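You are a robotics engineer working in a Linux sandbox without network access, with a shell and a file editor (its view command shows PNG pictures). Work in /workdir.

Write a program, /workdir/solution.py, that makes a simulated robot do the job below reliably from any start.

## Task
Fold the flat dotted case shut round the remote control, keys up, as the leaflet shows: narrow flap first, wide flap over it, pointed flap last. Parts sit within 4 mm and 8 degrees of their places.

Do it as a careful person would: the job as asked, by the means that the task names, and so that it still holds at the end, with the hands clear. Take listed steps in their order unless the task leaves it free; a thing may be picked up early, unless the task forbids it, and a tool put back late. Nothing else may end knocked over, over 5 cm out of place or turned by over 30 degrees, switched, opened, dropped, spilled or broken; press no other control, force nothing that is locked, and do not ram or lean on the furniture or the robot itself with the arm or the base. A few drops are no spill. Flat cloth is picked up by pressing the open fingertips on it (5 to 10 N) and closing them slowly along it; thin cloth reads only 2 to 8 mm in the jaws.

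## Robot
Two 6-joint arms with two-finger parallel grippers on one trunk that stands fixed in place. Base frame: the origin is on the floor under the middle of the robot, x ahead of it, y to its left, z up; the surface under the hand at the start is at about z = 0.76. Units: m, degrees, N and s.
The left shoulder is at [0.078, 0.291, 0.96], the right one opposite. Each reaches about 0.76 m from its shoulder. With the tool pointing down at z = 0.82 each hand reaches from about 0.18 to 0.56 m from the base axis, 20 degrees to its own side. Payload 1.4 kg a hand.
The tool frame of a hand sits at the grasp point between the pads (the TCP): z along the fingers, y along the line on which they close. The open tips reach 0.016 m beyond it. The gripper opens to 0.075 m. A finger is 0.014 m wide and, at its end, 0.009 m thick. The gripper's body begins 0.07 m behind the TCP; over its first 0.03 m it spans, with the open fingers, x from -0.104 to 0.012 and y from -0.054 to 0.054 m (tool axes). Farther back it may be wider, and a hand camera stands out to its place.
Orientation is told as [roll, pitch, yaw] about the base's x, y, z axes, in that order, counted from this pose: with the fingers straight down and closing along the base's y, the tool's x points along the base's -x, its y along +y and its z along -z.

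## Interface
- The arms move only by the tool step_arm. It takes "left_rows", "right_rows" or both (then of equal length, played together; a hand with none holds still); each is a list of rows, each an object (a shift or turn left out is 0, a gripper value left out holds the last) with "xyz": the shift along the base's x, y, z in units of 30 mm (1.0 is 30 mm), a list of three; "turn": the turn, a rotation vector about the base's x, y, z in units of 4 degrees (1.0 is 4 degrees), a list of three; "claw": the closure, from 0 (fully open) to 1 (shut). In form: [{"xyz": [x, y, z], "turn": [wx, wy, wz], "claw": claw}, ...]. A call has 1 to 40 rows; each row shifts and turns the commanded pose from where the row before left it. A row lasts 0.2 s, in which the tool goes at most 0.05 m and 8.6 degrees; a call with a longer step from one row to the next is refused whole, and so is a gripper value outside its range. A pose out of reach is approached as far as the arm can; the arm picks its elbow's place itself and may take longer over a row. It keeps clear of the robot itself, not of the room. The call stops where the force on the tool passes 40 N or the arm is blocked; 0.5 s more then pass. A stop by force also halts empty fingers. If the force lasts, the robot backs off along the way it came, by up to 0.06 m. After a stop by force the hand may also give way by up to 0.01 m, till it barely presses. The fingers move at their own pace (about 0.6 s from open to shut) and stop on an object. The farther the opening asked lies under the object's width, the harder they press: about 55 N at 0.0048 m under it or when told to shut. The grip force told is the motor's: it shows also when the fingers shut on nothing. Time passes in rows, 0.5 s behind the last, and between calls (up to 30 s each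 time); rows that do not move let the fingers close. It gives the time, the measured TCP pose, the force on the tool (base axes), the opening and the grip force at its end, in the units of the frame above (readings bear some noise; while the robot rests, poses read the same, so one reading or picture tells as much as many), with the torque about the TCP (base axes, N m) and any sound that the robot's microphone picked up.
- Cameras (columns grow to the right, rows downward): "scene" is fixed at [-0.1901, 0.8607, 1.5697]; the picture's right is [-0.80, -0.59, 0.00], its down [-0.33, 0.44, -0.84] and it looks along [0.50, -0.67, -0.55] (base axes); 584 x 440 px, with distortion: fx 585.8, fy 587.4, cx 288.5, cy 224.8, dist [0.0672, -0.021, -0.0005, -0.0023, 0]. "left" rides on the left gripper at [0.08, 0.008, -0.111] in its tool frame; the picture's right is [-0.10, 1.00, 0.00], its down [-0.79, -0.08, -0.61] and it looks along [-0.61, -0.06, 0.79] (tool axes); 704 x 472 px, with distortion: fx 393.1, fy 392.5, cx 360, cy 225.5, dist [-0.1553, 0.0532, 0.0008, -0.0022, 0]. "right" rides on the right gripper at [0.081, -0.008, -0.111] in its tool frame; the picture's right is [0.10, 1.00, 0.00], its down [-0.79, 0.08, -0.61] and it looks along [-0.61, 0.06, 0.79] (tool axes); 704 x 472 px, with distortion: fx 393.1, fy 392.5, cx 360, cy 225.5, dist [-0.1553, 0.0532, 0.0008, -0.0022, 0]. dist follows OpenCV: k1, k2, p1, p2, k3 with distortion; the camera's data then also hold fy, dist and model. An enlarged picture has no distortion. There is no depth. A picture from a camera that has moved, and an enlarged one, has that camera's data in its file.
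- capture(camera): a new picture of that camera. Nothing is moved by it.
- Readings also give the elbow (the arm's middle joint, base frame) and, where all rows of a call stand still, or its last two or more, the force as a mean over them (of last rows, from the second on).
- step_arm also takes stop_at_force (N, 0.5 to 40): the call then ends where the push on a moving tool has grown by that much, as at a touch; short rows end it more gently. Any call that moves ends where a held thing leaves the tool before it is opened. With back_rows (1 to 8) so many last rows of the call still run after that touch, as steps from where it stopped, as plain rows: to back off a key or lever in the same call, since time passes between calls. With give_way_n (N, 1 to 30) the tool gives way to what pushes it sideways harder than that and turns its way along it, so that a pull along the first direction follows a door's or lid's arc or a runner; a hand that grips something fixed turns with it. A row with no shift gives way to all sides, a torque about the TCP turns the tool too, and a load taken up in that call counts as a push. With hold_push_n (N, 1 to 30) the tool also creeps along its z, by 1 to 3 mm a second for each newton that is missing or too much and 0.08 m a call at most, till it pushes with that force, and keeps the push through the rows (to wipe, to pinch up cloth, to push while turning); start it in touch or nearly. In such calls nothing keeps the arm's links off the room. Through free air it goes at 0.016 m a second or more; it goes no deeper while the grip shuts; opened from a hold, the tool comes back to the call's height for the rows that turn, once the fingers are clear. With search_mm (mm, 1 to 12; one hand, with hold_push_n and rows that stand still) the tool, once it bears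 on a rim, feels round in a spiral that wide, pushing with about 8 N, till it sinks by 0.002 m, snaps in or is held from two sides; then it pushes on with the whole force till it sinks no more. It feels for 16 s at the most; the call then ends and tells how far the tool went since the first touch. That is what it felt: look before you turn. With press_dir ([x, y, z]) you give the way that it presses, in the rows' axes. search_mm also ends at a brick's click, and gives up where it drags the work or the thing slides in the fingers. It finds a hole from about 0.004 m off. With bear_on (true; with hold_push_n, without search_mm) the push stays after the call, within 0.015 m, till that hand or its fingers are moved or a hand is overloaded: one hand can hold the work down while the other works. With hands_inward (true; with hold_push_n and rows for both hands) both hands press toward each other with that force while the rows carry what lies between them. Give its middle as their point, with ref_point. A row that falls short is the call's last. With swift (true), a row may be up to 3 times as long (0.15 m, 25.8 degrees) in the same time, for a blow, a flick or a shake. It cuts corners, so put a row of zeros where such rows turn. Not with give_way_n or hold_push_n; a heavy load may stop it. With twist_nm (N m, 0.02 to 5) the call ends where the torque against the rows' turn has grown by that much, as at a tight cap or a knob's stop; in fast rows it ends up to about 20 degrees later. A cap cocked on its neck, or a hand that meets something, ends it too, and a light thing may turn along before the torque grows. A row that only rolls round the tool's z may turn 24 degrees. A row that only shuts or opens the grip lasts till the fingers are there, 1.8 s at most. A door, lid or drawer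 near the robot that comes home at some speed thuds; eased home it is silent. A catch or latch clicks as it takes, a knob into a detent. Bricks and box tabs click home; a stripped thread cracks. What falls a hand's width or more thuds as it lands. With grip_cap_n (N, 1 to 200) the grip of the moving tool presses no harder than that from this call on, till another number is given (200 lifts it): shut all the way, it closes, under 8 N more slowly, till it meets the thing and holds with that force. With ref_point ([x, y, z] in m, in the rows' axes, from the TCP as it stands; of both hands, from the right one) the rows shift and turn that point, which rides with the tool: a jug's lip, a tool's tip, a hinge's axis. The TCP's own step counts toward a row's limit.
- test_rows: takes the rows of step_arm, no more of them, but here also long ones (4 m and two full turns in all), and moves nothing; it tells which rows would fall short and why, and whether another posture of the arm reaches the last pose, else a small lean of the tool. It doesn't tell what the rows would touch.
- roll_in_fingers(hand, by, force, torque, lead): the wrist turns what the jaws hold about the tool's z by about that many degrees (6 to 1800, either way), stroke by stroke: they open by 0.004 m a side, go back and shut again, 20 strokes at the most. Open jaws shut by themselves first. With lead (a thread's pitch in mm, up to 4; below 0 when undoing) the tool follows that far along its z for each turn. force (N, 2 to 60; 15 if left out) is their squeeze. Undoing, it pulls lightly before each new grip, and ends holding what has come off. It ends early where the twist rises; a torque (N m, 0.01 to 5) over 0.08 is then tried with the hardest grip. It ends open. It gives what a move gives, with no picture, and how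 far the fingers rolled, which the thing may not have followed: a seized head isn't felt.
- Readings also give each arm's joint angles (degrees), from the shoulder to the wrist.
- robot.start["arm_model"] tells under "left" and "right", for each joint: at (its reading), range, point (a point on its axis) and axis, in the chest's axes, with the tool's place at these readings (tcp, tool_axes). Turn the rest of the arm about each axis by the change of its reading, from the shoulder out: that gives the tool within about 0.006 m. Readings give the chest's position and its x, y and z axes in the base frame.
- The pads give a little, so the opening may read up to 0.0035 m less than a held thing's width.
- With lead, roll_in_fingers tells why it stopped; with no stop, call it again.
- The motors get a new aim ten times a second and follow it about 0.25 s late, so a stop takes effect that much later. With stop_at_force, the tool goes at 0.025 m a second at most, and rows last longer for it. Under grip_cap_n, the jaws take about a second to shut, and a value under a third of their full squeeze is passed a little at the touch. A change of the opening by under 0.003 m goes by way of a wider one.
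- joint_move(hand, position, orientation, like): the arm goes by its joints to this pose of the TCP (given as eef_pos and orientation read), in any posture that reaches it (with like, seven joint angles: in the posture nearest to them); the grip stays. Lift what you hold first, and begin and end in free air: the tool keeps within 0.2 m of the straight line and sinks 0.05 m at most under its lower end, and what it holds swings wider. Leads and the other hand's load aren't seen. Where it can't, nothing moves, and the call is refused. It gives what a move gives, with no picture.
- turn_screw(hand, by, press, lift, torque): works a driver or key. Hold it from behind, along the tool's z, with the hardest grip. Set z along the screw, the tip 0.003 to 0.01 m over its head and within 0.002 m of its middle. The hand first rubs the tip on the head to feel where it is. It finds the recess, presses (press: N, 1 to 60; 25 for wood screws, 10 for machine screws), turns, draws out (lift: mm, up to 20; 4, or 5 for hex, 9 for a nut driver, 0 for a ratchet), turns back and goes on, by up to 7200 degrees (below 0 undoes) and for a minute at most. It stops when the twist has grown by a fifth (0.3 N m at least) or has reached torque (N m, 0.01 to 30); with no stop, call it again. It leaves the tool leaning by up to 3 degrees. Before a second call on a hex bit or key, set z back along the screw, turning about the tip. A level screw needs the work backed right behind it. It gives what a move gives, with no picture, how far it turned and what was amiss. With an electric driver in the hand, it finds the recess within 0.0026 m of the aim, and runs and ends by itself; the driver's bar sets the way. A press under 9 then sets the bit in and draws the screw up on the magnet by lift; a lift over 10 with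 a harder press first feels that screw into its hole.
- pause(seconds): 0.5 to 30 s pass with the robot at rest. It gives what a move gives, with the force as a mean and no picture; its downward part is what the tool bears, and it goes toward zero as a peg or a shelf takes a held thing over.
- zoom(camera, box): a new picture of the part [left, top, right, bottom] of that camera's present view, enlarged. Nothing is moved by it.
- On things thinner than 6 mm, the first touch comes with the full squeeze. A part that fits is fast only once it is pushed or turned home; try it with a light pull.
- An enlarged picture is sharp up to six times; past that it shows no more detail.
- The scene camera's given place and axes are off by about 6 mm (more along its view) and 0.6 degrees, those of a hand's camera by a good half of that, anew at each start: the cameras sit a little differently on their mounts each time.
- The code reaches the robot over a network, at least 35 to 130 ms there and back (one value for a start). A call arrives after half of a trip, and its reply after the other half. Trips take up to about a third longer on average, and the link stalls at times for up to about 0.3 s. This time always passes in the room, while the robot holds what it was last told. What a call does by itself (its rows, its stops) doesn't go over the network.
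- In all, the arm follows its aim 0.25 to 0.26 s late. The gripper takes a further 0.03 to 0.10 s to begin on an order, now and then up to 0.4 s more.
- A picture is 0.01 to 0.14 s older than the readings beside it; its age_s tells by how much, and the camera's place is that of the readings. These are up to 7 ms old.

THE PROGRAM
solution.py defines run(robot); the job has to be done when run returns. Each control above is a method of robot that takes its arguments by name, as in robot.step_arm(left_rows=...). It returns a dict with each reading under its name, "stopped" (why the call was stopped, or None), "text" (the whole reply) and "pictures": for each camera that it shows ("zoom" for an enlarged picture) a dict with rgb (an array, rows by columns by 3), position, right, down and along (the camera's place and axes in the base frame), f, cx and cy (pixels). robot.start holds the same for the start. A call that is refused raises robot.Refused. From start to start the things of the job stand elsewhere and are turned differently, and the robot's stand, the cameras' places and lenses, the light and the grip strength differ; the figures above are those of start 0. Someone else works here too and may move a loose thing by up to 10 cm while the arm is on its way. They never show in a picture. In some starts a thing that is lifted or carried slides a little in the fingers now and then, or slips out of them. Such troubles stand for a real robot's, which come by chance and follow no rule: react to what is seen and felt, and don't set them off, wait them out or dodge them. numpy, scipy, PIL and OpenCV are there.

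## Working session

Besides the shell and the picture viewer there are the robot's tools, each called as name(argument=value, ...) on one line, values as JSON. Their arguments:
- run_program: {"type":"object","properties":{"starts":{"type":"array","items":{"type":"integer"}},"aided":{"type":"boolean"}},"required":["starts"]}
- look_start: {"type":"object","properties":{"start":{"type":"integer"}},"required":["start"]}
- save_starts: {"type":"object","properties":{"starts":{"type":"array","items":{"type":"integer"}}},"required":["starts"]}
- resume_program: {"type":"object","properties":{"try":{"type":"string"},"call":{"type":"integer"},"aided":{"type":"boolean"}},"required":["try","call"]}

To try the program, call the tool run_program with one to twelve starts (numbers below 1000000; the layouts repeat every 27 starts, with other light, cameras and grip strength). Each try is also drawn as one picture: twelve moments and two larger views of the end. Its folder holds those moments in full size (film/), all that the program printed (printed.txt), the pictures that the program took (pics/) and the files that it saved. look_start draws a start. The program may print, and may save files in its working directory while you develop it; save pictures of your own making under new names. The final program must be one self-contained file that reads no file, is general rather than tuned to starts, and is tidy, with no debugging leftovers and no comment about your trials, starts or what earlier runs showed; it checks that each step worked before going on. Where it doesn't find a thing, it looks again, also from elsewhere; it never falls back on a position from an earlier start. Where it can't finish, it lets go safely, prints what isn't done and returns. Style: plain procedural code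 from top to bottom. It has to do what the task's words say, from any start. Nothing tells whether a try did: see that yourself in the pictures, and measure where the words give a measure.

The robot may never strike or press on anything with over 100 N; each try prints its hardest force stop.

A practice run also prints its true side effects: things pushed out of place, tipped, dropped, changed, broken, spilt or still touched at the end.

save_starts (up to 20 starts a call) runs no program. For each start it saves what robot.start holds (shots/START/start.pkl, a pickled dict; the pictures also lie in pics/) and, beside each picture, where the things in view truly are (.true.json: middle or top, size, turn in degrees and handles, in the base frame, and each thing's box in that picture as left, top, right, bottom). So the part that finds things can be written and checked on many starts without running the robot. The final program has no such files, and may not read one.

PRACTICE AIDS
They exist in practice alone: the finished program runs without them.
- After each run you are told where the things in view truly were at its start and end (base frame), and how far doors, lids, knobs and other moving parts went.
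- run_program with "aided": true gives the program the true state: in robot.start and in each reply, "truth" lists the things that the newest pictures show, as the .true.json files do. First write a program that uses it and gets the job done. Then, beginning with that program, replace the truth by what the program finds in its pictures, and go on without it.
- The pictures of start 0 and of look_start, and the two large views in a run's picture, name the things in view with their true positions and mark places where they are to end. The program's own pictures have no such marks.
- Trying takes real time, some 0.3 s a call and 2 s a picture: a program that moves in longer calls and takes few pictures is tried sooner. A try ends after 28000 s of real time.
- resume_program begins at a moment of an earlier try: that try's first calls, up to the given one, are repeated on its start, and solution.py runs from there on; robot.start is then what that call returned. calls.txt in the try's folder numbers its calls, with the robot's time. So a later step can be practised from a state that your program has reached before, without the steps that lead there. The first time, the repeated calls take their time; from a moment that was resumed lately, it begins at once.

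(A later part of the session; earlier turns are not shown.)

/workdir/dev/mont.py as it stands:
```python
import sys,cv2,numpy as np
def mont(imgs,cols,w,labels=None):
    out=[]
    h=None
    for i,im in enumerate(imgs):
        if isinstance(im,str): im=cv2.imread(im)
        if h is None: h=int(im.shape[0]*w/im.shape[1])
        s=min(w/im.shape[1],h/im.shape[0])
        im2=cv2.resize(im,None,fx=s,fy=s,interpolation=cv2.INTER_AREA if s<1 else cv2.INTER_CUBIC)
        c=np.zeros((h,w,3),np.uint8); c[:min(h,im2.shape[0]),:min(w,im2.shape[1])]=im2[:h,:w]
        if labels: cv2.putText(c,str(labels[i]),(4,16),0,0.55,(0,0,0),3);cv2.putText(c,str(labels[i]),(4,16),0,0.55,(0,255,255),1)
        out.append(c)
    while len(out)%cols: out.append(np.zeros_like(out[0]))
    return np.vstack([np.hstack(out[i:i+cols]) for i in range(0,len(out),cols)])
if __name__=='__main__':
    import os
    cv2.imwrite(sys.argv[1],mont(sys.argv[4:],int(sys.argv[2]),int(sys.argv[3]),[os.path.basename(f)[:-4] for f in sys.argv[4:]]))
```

View /workdir/pics/m1.png

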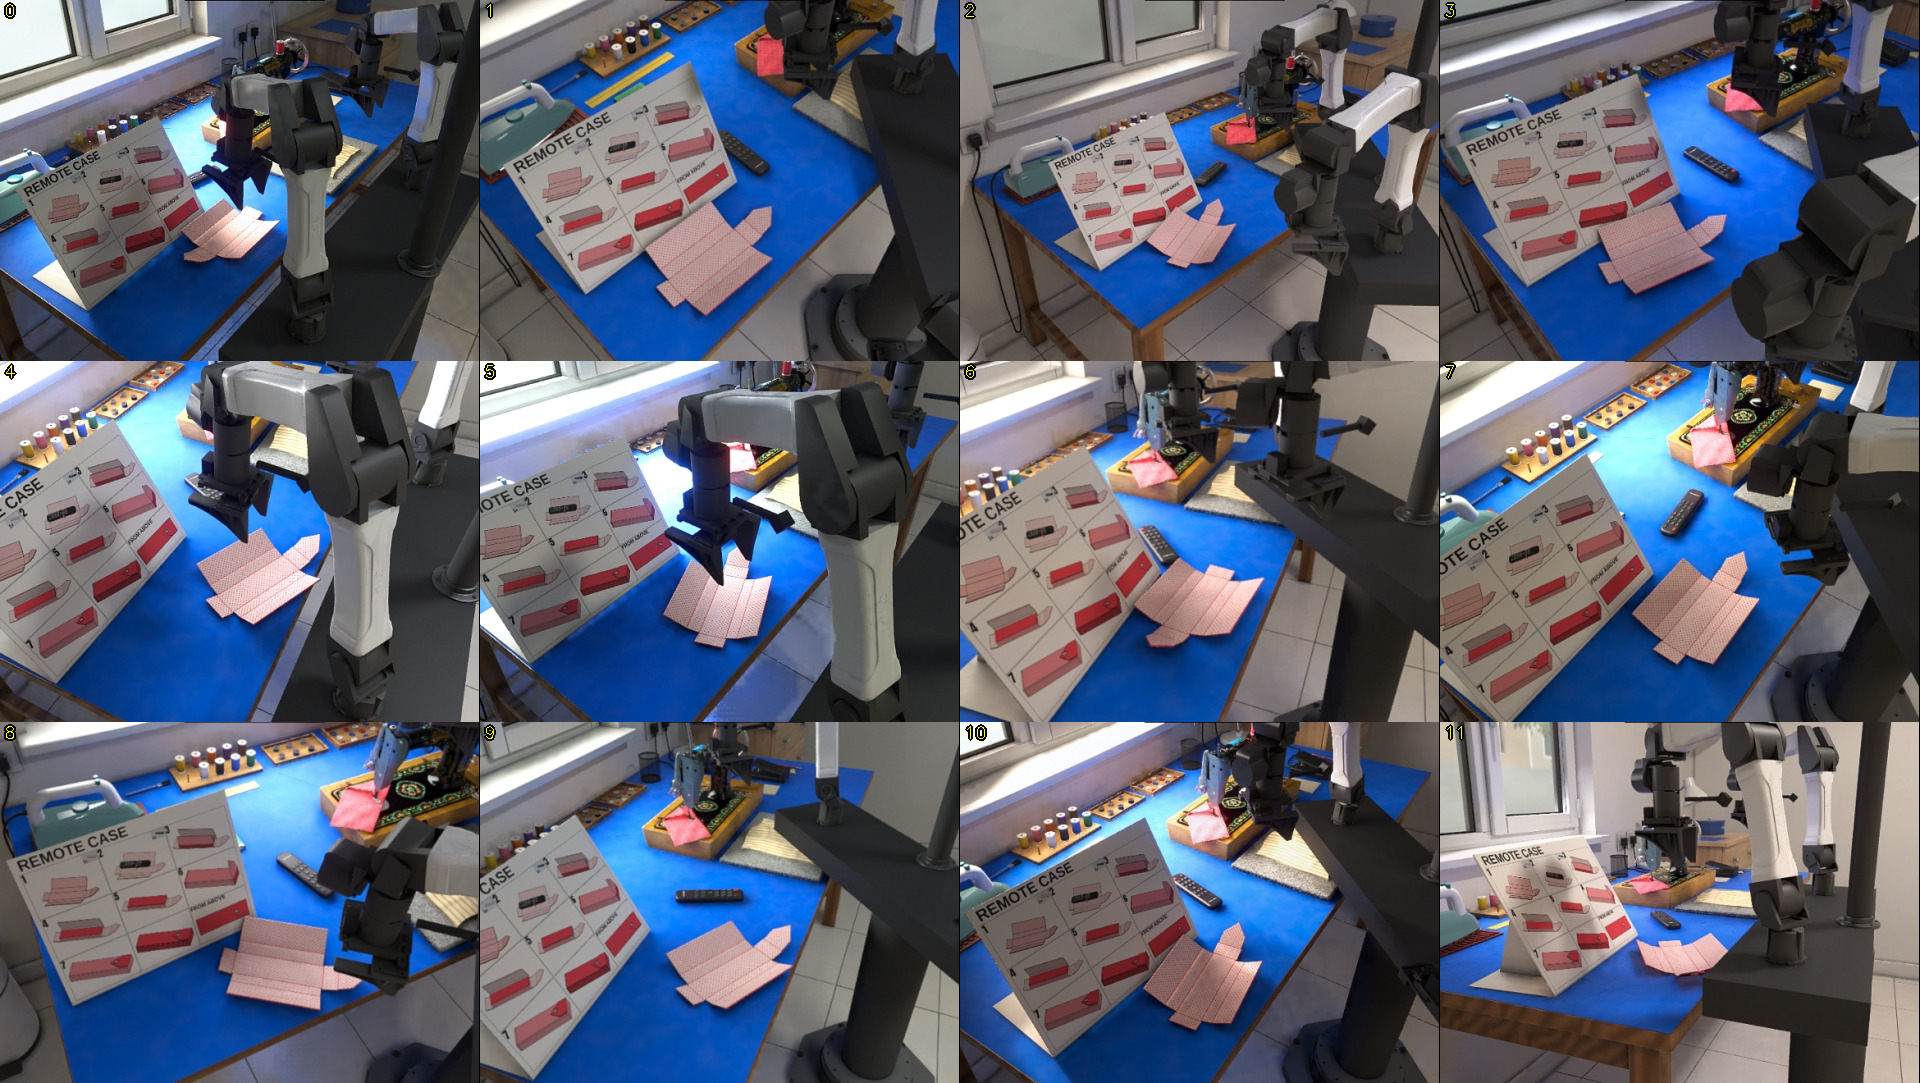

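View /workdir/pics/m2.png

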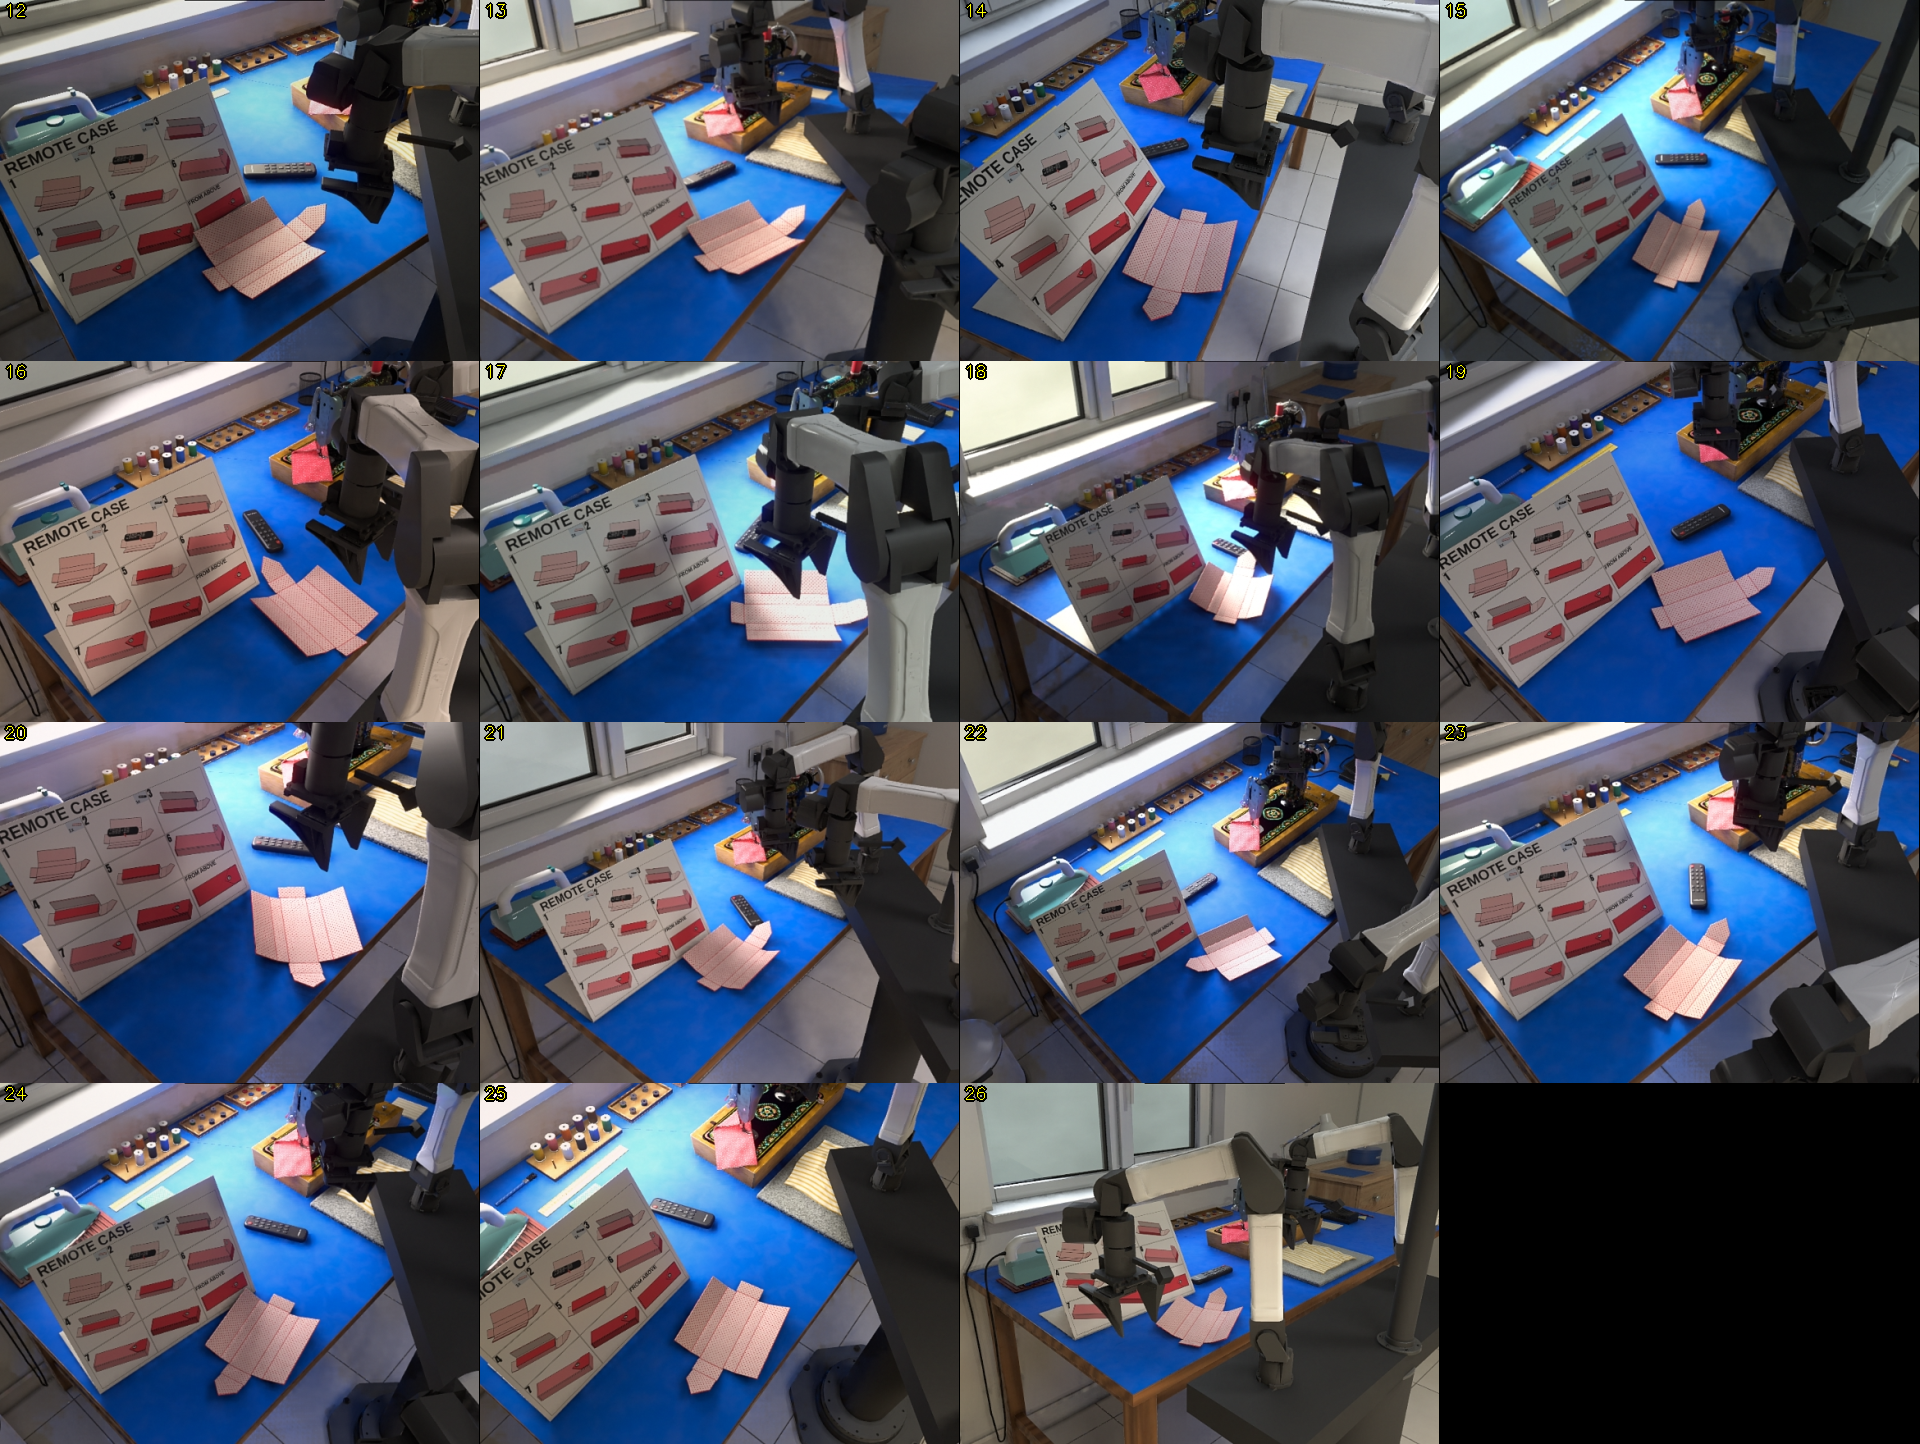

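View /workdir/pics/l1.png

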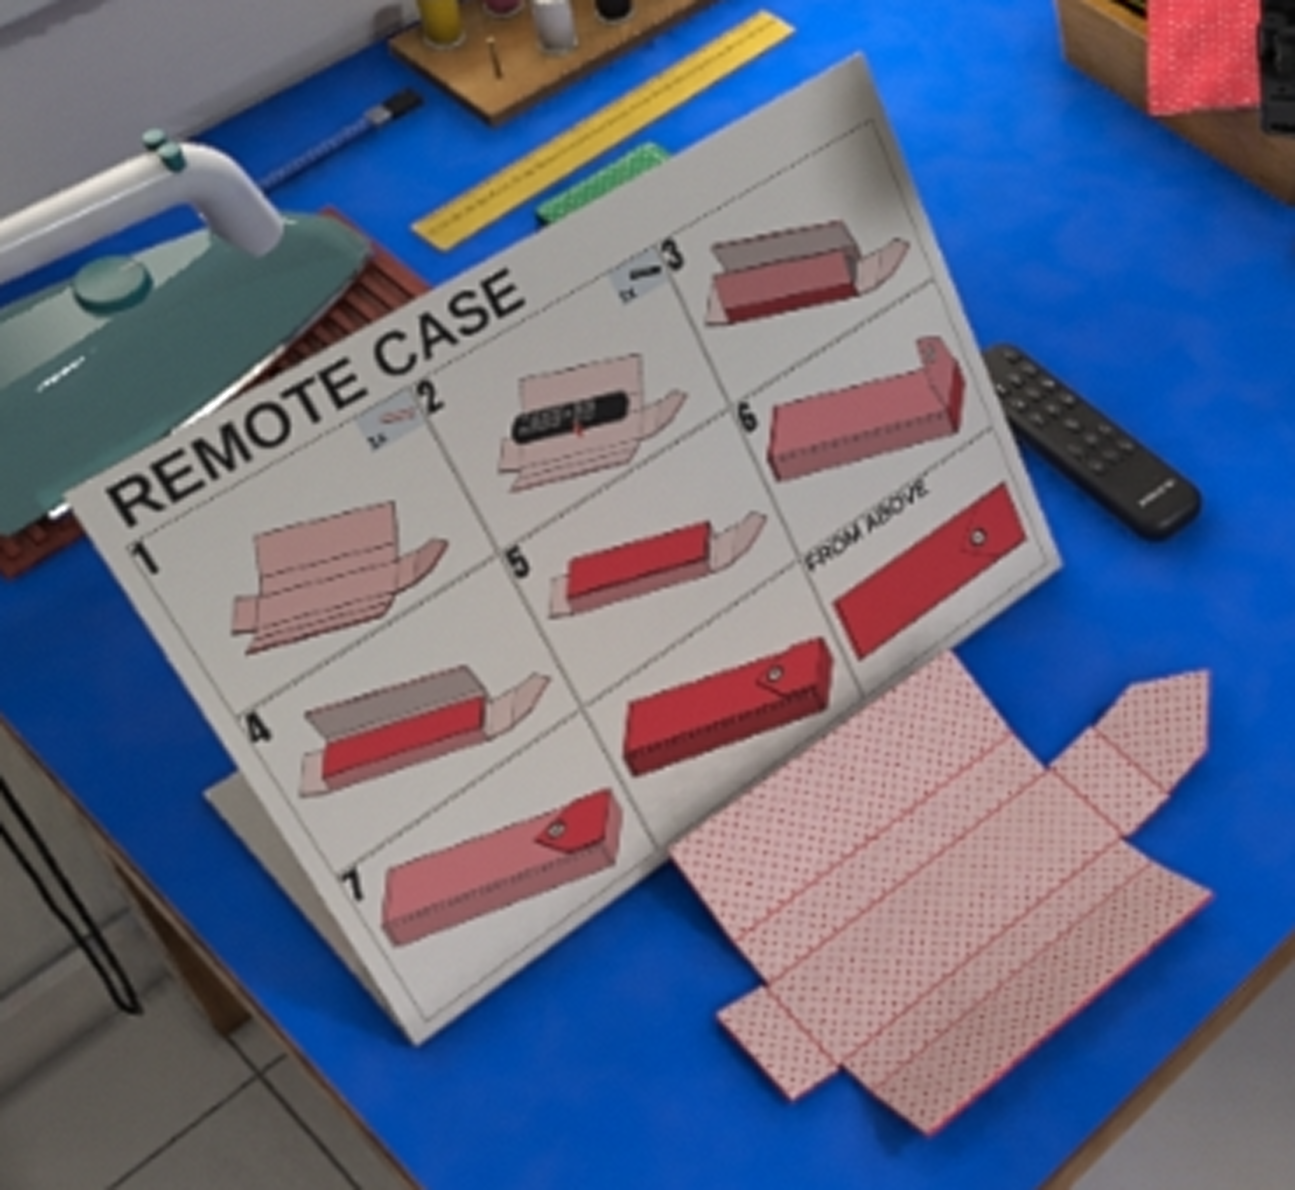

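```bash
cd /workdir; cat > solution.py <<'E'
import numpy as np, cv2, pickle
def run(robot):
    print([a for a in dir(robot) if not a.startswith('_')])
    for i,b in enumerate([[20,110,310,370],[60,170,160,260],[130,140,230,230],[190,100,290,190],[80,230,180,320],[140,190,240,280],[210,140,310,230],[100,270,200,350],[170,225,270,300],[230,180,320,260],[200,230,370,395],[280,145,365,225]]):
        r=robot.zoom(camera='scene',box=b)
        print(r.keys(), r['text'])
        p=r['pictures']['zoom']
        print({k:(v if k!='rgb' else v.shape) for k,v in p.items()})
    print(r.get('truth'))
E
```

```text
(no output)
```

run_program(starts=[1], aided=true)

```text
start 1: the program ran to its end; ended at 1 s after 12 calls; force stops 0; side effects: none; picture: runs/004_start1/film.png
truly, at the start (base frame, m): red dotted remote case middle [0.548, 0.14, 0.762], turned -139.0 degrees; remote control middle [0.474, -0.167, 0.769], turned -139.0 degrees; remote case pointed flap middle [0.439, 0.044, 0.78], turned to 14.0 degrees (shut 90.0, open 0.0); remote case head end middle [0.467, 0.068, 0.765], turned to 13.5 degrees (shut 90.0, open 0.0); yellow striped lining middle [0.101, -0.362, 0.78]; pressing board middle [0.101, -0.356, 0.768], turned -135.0 degrees; red dotted remote cover middle [0.361, -0.501, 0.831]; remote case narrow flap middle [0.503, 0.192, 0.777], turned to 13.9 degrees (shut 90.0, open 0.0); remote case wide flap middle [0.6, 0.081, 0.78], turned to 13.9 degrees (shut 90.0, open 0.0); remote case wide side middle [0.575, 0.11, 0.765], turned to 12.7 degrees (shut 90.0, open 0.0); remote case narrow side middle [0.523, 0.169, 0.764], turned to 13.1 degrees (shut 90.0, open 0.0); leaflet middle [0.706, -0.004, 0.893], turned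 -137.0 degrees
truly, at the end (base frame, m): red dotted remote case middle [0.548, 0.14, 0.762], turned -139.0 degrees; remote control middle [0.474, -0.167, 0.769], turned -139.0 degrees; remote case pointed flap middle [0.439, 0.044, 0.78], turned to 14.0 degrees (shut 90.0, open 0.0); remote case head end middle [0.467, 0.068, 0.765], turned to 13.5 degrees (shut 90.0, open 0.0); yellow striped lining middle [0.101, -0.362, 0.78]; pressing board middle [0.101, -0.356, 0.768], turned -135.0 degrees; red dotted remote cover middle [0.361, -0.501, 0.831]; remote case narrow flap middle [0.503, 0.192, 0.777], turned to 13.9 degrees (shut 90.0, open 0.0); remote case wide flap middle [0.6, 0.081, 0.78], turned to 13.9 degrees (shut 90.0, open 0.0); remote case wide side middle [0.575, 0.11, 0.765], turned to 12.7 degrees (shut 90.0, open 0.0); remote case narrow side middle [0.523, 0.169, 0.764], turned to 13.1 degrees (shut 90.0, open 0.0); leaflet middle [0.706, -0.004, 0.893], turned -137.0 degrees
truly, parts that move: remote case pointed flap turns from 90 (shut) to 0 (open) degrees: 14 at the start, 14 to 14 on the way, 14 at the end; remote case head end turns from 90 (shut) to 0 (open) degrees: 13.5 at the start, 13.5 to 13.5 on the way, 13.5 at the end; remote case narrow flap turns from 90 (shut) to 0 (open) degrees: 13.9 at the start, 13.9 to 13.9 on the way, 13.9 at the end; remote case wide flap turns from 90 (shut) to 0 (open) degrees: 13.9 at the start, 13.9 to 13.9 on the way, 13.9 at the end; remote case wide side turns from 90 (shut) to 0 (open) degrees: 12.7 at the start, 12.7 to 12.7 on the way, 12.7 at the end; remote case narrow side turns from 90 (shut) to 0 (open) degrees: 13.1 at the start, 13.1 to 13.1 on the way, 13.1 at the end
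3, 584, 3)}
dict_keys(['stopped', 'text', '5.56 times; it has an f, cx and cy of its own', 'truth', 'pictures']) 5.56 times; it has an f, cx and cy of its own
{'position': array([0.5382, 0.6466, 1.6374]), 'right': array([-1.    ,  0.0049,  0.    ]), 'down': array([ 0.0038,  0.7756, -0.6312]), 'along': array([-0.0031, -0.6312, -0.7756]), 'f': 3254.8, 'cx': 103.1, 'cy': 441.4, 'age_s': 0.04, 'rgb': (443, 584, 3)}
[{'name': 'red dotted remote case', 'centre': [0.548, 0.14, 0.762], 'size': [0.186, 0.054, 0.004], 'yaw': -139.0, 'tilt': 0, 'foot_top_z': [0.76, 0.763]}, {'name': 'remote control', 'centre': [0.474, -0.167, 0.769], 'size': [0.046, 0.175, 0.017], 'yaw': -139.0, 'tilt': 0, 'foot_top_z': [0.76, 0.777]}, {'name': 'remote case pointed flap', 'centre': [0.439, 0.044, 0.78], 'moves': 'turns', 'axis': [-0.66, 0.75, 0.0], 'pivot': [0.456, 0.058, 0.769], 'now': 14.0, 'shut_open': [90.0, 0.0]}, {'name': 'remote case head end', 'centre': [0.467, 0.068, 0.765], 'moves': 'turns', 'axis': [-0.66, 0.75, 0.0], 'pivot': [0.479, 0.078, 0.762], 'now': 13.5, 'shut_open': [90.0, 0.0]}, {'name': 'yellow striped lining', 'centre': [0.101, -0.362, 0.78], 'corners': [[0.101, -0.508, 0.783], [0.252, -0.356, 0.781], [0.097, -0.199, 0.779], [-0.053, -0.352, 0.779]], 'top_z': 0.784}, {'name': 'pressing board', 'centre': [0.101, -0.356, 0.768], 'size': [0.36, 0.29, 0.016], 'yaw': -135.0, 'tilt': 0, 'foot_top_z': [0.76, 0.776]}, {'name': 'red dotted remote cover', 'centre': [0.361, -0.501, 0.831], 'corners': [[0.413, -0.54, 0.834], [0.421, -0.403, 0.816], [0.316, -0.395, 0.829], [0.304, -0.608, 0.835]], 'top_z': 0.847}, {'name': 'remote case narrow flap', 'centre': [0.503, 0.192, 0.777], 'moves': 'turns', 'axis': [0.75, 0.66, 0.0], 'pivot': [0.515, 0.177, 0.767], 'now': 13.9, 'shut_open': [90.0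, 0.0]}, {'name': 'remote case wide flap', 'centre': [0.6, 0.081, 0.78], 'moves': 'turns', 'axis': [-0.75, -0.66, 0.0], 'pivot': [0.584, 0.1, 0.768], 'now': 13.9, 'shut_open': [90.0, 0.0]}, {'name': 'remote case wide side', 'centre': [0.575, 0.11, 0.765], 'moves': 'turns', 'axis': [-0.75, -0.66, 0.0], 'pivot': [0.566, 0.12, 0.762], 'now': 12.7, 'shut_open': [90.0, 0.0]}, {'name': 'remote case narrow side', 'centre': [0.523, 0.169, 0.764], 'moves': 'turns', 'axis': [0.75, 0.66, 0.0], 'pivot': [0.531, 0.16, 0.762], 'now': 13.1, 'shut_open': [90.0, 0.0]}, {'name': 'leaflet', 'centre': [0.706, -0.004, 0.893], 'size': [0.42, 0.193, 0.265], 'yaw': -137.0, 'tilt': 0, 'foot_top_z': [0.76, 1.025]}]
```

```bash
cd /workdir; ls -R runs/004_start1; head -c 600 runs/004_start1/printed.txt; cat runs/004_start1/calls.txt; python3 dev/mont.py pics/a.png 3 640 $(ls runs/004_start1/pics/*zoom*.png | tail -n 11 | head -9)
```

```text
runs/004_start1:
calls.txt
film
film.png
pics
printed.txt
solution.py

runs/004_start1/film:
00_0s.png
01_0s.png
02_0s.png
03_0s.png
04_0s.png
05_0s.png
06_1s.png
07_1s.png
08_1s.png
09_1s.png
10_1s.png
11_1s.png

runs/004_start1/pics:
000_left.json
000_left.png
000_right.json
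000_right.png
000_scene.json
000_scene.png
001_zoom.json
001_zoom.png
002_zoom.json
002_zoom.png
003_zoom.json
003_zoom.png
004_zoom.json
004_zoom.png
005_zoom.json
005_zoom.png
006_zoom.json
006_zoom.png
007_zoom.json
007_zoom.png
008_zoom.json
008_zoom.png
009_zoom.json
009_zoom.png
010_zoom.json
010_zoom.png
011_zoom.json
011_zoom.png
012_zoom.json
012_zoom.png
['Refused', 'start']
dict_keys(['stopped', 'text', '1.71 times; it has an f, cx and cy of its own', 'truth', 'pictures']) 1.71 times; it has an f, cx and cy of its own
{'position': array([0.5382, 0.6466, 1.6374]), 'right': array([-1.    ,  0.0049,  0.    ]), 'down': array([ 0.0038,  0.7756, -0.6312]), 'along': array([-0.0031, -0.6312, -0.7756]), 'f': 1003.6, 'cx': 499.8, 'cy': 195.5, 'age_s': 0.04, 'rgb': (443, 584, 3)}
dict_keys(['stopped', 'text', '4.96 times; it has an f, cx and cy of its own', 'truth', 'pictures']) 4.96 times; it has an f, cx and cy of its own
{'position': array([0.5382, 01 0.1 s zoom
2 0.2 s zoom
3 0.2 s zoom
4 0.3 s zoom
5 0.3 s zoom
6 0.4 s zoom
7 0.5 s zoom
8 0.5 s zoom
9 0.6 s zoom
10 0.7 s zoom
11 0.7 s zoom
12 0.8 s zoom
```

View /workdir/pics/a.png

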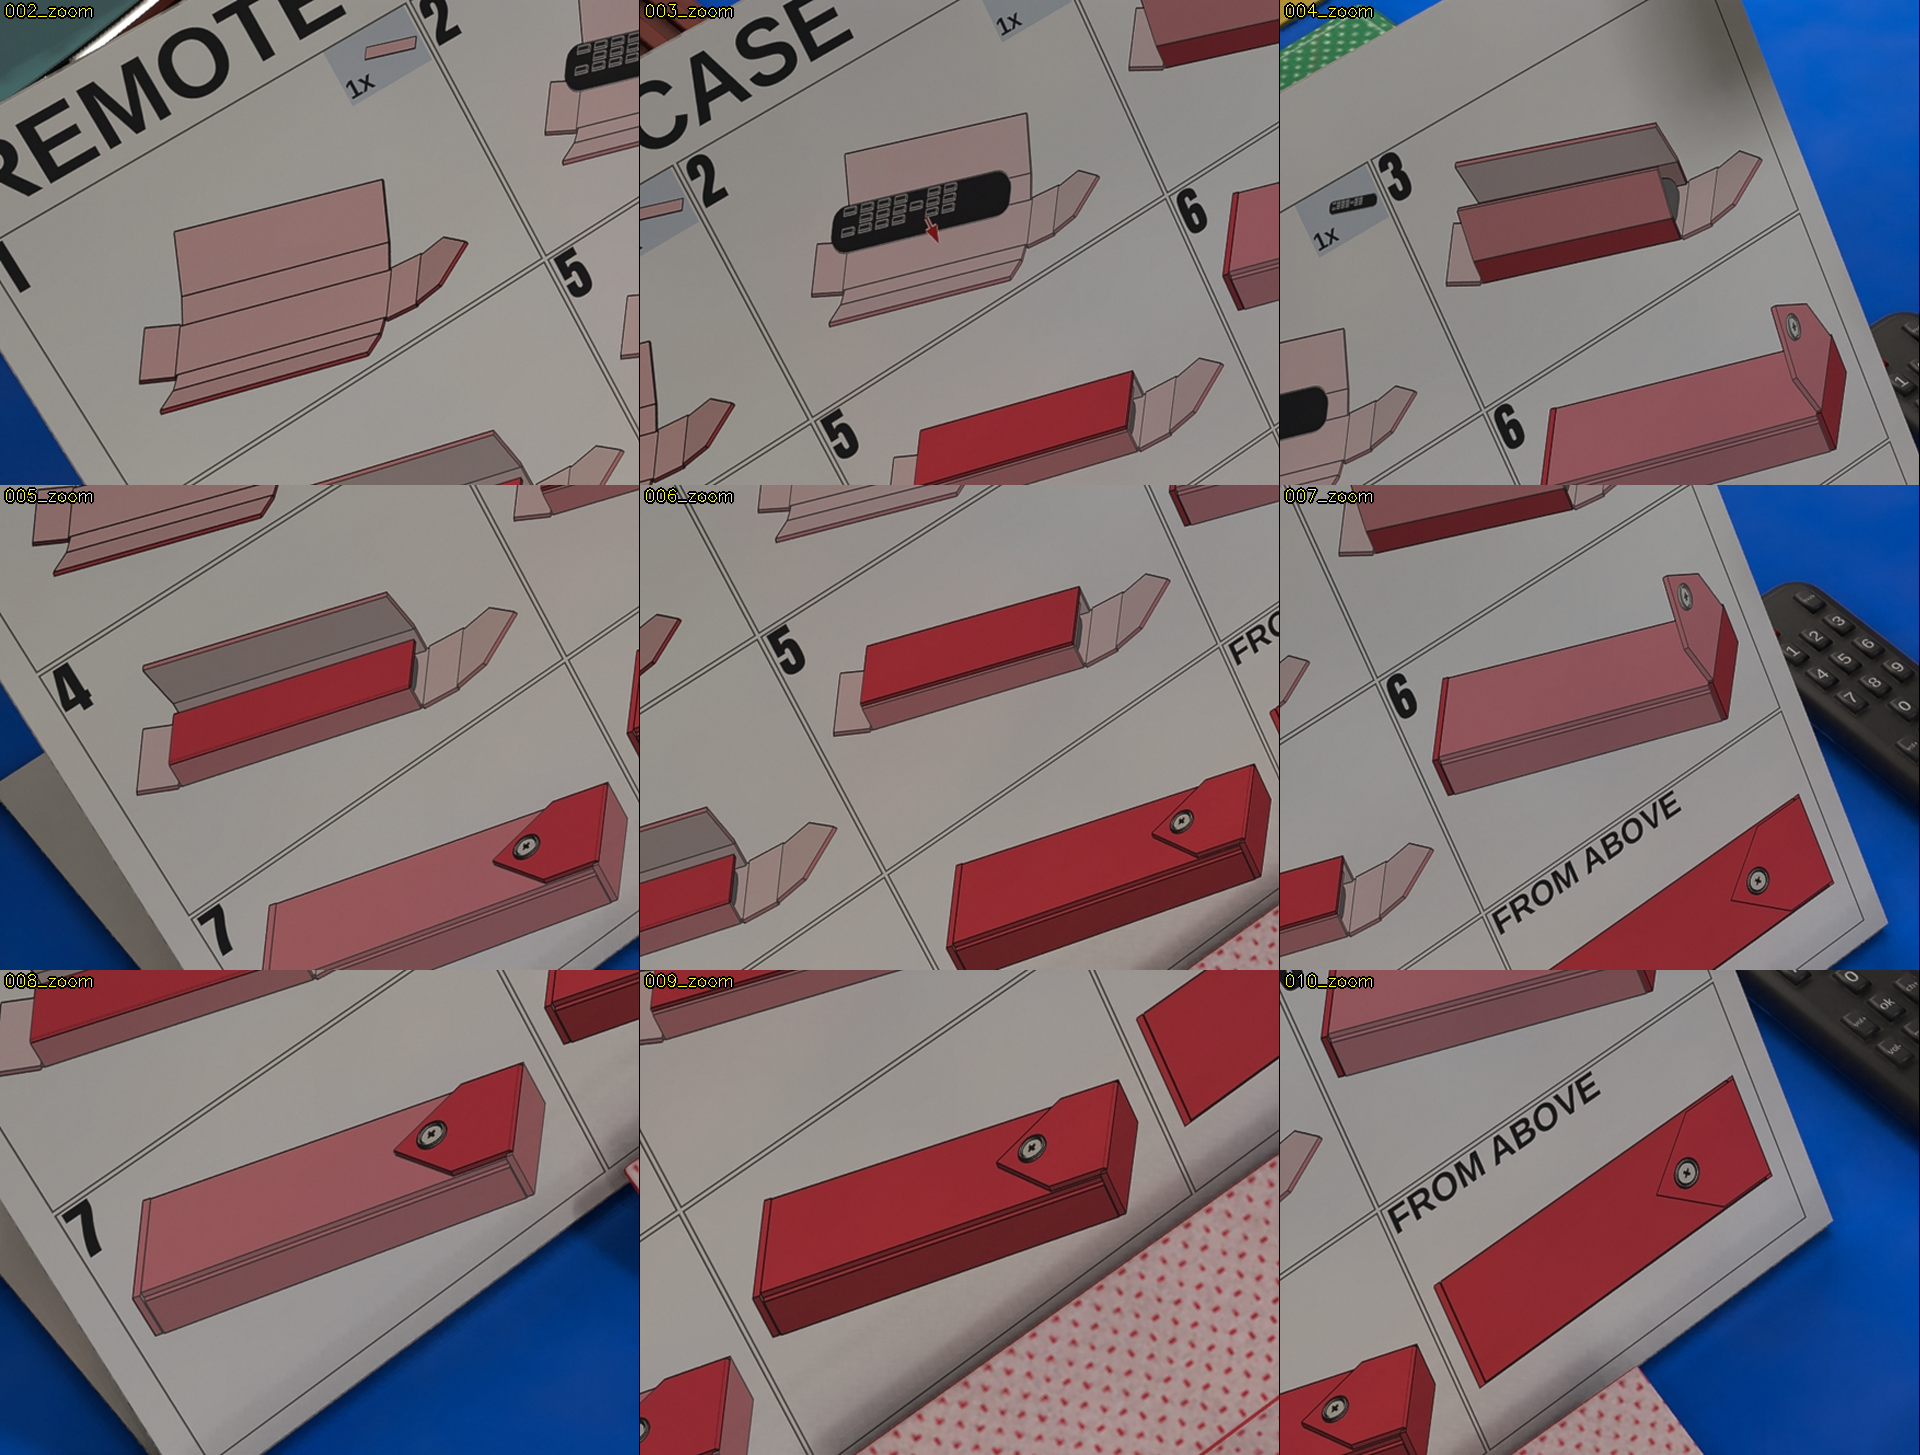

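```bash
cd /workdir; cat > solution.py <<'E'
import numpy as np, cv2, pickle, os, time
def run(robot):
    print(os.getcwd(), os.listdir('.'))
    def show(r):
        print({k:v for k,v in r.items() if k not in('text','truth','pictures')}, list(r.get('pictures',{})), [t['name'] for t in r.get('truth',[])])
    r=robot.step_arm(left_rows=[{'xyz':[0,0,0]}]*2); show(r); print(r['text'])
    for i in range(3):
        r=robot.step_arm(left_rows=[{'xyz':[0,0,0]}]*2); print(r['time_s'],r['left_eef_pos'],r['left_orientation'],r['left_force'])
    for d in [[1,0,0],[1,0,0],[-1,0,0],[-1,0,0],[0,1,0],[0,-1,0],[0,0,-1],[0,0,-1],[0,0,1],[0,0,1],[.1,0,0],[.1,0,0],[.1,0,0],[0,0,.1],[0,0,.1],[0,0,.1],[0,0,-.1],[0,0,-.1],[0,0,-.1],[0,.1,0],[0,.1,0],[0,.1,0]]:
        r=robot.step_arm(left_rows=[{'xyz':d}]); print(d,r['time_s'],r['left_eef_pos'],r['left_orientation'],r['left_force'],r['left_joint angles'])
    r=robot.pause(seconds=1); show(r)
    r=robot.test_rows(left_rows=[{'xyz':[10,0,-5]}]); show(r); print(r['text'])
    r=robot.capture(camera='left'); show(r)
    r=robot.joint_move(hand='left',position=[0.3,0.3,0.95],orientation=[0,0,30]); show(r)
E
```

```text
(no output)
```

run_program(starts=[4], aided=true)

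```text
start 4: the program ran to its end; ended at 23 s after 30 calls; force stops 0; side effects: none; picture: runs/005_start4/film.png
truly, at the start (base frame, m): red dotted remote case middle [0.312, 0.081, 0.762], turned -116.0 degrees; remote control middle [0.551, -0.135, 0.769], turned 65.0 degrees; remote case narrow flap middle [0.249, 0.112, 0.778], turned to 14.0 degrees (shut 90.0, open 0.0); remote case narrow side middle [0.277, 0.098, 0.765], turned to 13.8 degrees (shut 90.0, open 0.0); remote case wide flap middle [0.382, 0.047, 0.781], turned to 14.0 degrees (shut 90.0, open 0.0); remote case wide side middle [0.348, 0.064, 0.765], turned to 13.7 degrees (shut 90.0, open 0.0); remote case short end middle [0.358, 0.177, 0.765], turned to 14.0 degrees (shut 90.0, open 0.0); yellow striped lining middle [0.38, -0.48, 0.78]; pressing board middle [0.376, -0.476, 0.768], turned -90.0 degrees; remote case head end middle [0.264, -0.016, 0.765], turned to 13.9 degrees (shut 90.0, open 0.0); remote case pointed flap middle [0.248, -0.049, 0.781], turned to 14.0 degrees (shut 90.0, open 0.0); leaflet middle [0.627, 0.232, 0.893], turned -92.0 degrees; presser foot middle [0.661, -0.44, 0.896], slid to 0.0022 (shut 0.0, open 0.011); red dotted remote cover middle [0.659, -0.399, 0.831]; sewing machine middle [0.663, -0.597, 0.913], turned to -0.0 degrees (shut 0.0, open 48.0)
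truly, at the end (base frame, m): red dotted remote case middle [0.312, 0.081, 0.762], turned -116.0 degrees; remote control middle [0.551, -0.135, 0.769], turned 65.0 degrees; yellow striped lining middle [0.38, -0.48, 0.78]; remote case short end middle [0.358, 0.177, 0.765], turned to 14.0 degrees (shut 90.0, open 0.0); pressing board middle [0.376, -0.476, 0.768], turned -90.0 degrees; remote case narrow flap middle [0.249, 0.112, 0.778], turned to 14.0 degrees (shut 90.0, open 0.0); remote case narrow side middle [0.277, 0.098, 0.765], turned to 13.8 degrees (shut 90.0, open 0.0); remote case wide side middle [0.348, 0.064, 0.765], turned to 13.7 degrees (shut 90.0, open 0.0); remote case wide flap middle [0.382, 0.047, 0.781], turned to 14.0 degrees (shut 90.0, open 0.0); leaflet middle [0.627, 0.232, 0.893], turned -92.0 degrees; remote case head end middle [0.264, -0.016, 0.765], turned to 13.9 degrees (shut 90.0, open 0.0); bed latch middle [0.553, -0.679, 0.83], turned to 0.0 degrees (shut 0.0, open 90.0); remote case pointed flap middle [0.248, -0.049, 0.781], turned to 14.0 degrees (shut 90.0, open 0.0); presser foot middle [0.661, -0.44, 0.896], slid to 0.0022 (shut 0.0, open 0.011); red dotted remote cover middle [0.659, -0.399, 0.831]; sewing machine middle [0.663, -0.597, 0.913], turned to -0.0 degrees (shut 0.0, open 48.0)
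truly, parts that move: remote case narrow flap turns from 90 (shut) to 0 (open) degrees: 14 at the start, 14 to 14 on the way, 14 at the end; remote case narrow side turns from 90 (shut) to 0 (open) degrees: 13.8 at the start, 13.8 to 13.8 on the way, 13.8 at the end; remote case wide flap turns from 90 (shut) to 0 (open) degrees: 14 at the start, 14 to 14 on the way, 14 at the end; remote case wide side turns from 90 (shut) to 0 (open) degrees: 13.7 at the start, 13.7 to 13.7 on the way, 13.7 at the end; remote case short end turns from 90 (shut) to 0 (open) degrees: 14 at the start, 14 to 14 on the way, 14 at the end; remote case head end turns from 90 (shut) to 0 (open) degrees: 13.9 at the start, 13.9 to 13.9 on the way, 13.9 at the end; remote case pointed flap turns from 90 (shut) to 0 (open) degrees: 14 at the start, 14 to 14 on the way, 14 at the end; presser foot slides from 0 (shut) to 11 (open) mm: 2.2 at the start, 2.2 to 2.2 on the way, 2.2 at the end
pressing board', 'remote case head end', 'remote case pointed flap', 'leaflet', 'presser foot', 'red dotted remote cover', 'sewing machine']
{'stopped': None, 'left hand would fall short': 'row 1 (row 1: joint 4 at its end (1 is at the shoulder); short by 0.139 m and 0.0 degrees; no clear posture reaches the last pose from here; it does with the tool turned by [0.0, -30.0, 0.0] degrees about the base axes)'} [] ['red dotted remote case', 'remote control', 'remote case narrow flap', 'remote case narrow side', 'remote case short end', 'remote case wide flap', 'remote case wide side', 'yellow striped lining', 'pressing board', 'remote case head end', 'remote case pointed flap', 'leaflet', 'presser foot', 'red dotted remote cover', 'sewing machine']
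left hand would fall short: row 1 (row 1: joint 4 at its end (1 is at the shoulder); short by 0.139 m and 0.0 degrees; no clear posture reaches the last pose from here; it does with the tool turned by [0.0, -30.0, 0.0] degrees about the base axes)
{'stopped': None, 'taken': ''} ['left'] ['red dotted remote case', 'remote control', 'remote case narrow flap', 'remote case narrow side', 'remote case short end', 'remote case wide flap', 'remote case wide side', 'yellow striped lining', 'pressing board', 'remote case head end', 'remote case pointed flap', 'leaflet', 'presser foot', 'red dotted remote cover', 'sewing machine']
{'stopped': None, 'time_s': 23.2, 'left_eef_pos': [0.3018, 0.3004, 0.9496], 'left_orientation': [0.3, 0.1, 30.2], 'left_force': [0.9, -0.7, -0.6], 'left_moment': [0.01, -0.01, 0.01], 'left_grip_width': 0.0751, 'left_gripper_force': 0.1, 'left_joint angles': [-4.5, 2.5, 0.0, 109.0, 68.7, 90.2, 25.8], 'left_elbow': [0.0902, 0.3034, 1.2232], 'right_eef_pos': [0.2681, -0.458, 0.9706], 'right_orientation': [-0.2, -0.3, -0.3], 'right_force': [0.4, 0.4, -1.1], 'right_moment': [0.0, 0.0, 0.03], 'right_grip_width': 0.075, 'right_gripper_force': 0.0, 'right_joint angles': [-32.1, 5.3, 0.0, 101.2, 73.2, 90.0, -31.9], 'right_elbow': [0.097, -0.3222, 1.2249], 'chest position': [0.0001, 0.0001, 0.96], 'chest axes': [[1.0, 0.0001, 0.0], [-0.0001, 1.0, 0.0], [0.0, 0.0, 1.0]]} [] ['red dotted remote case', 'remote control', 'yellow striped lining', 'remote case short end', 'pressing board', 'remote case narrow flap', 'remote case narrow side', 'remote case wide side', 'remote case wide flap', 'leaflet', 'remote case head end', 'remote case pointed flap', 'presser foot', 'red dotted remote cover', 'sewing machine']
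```

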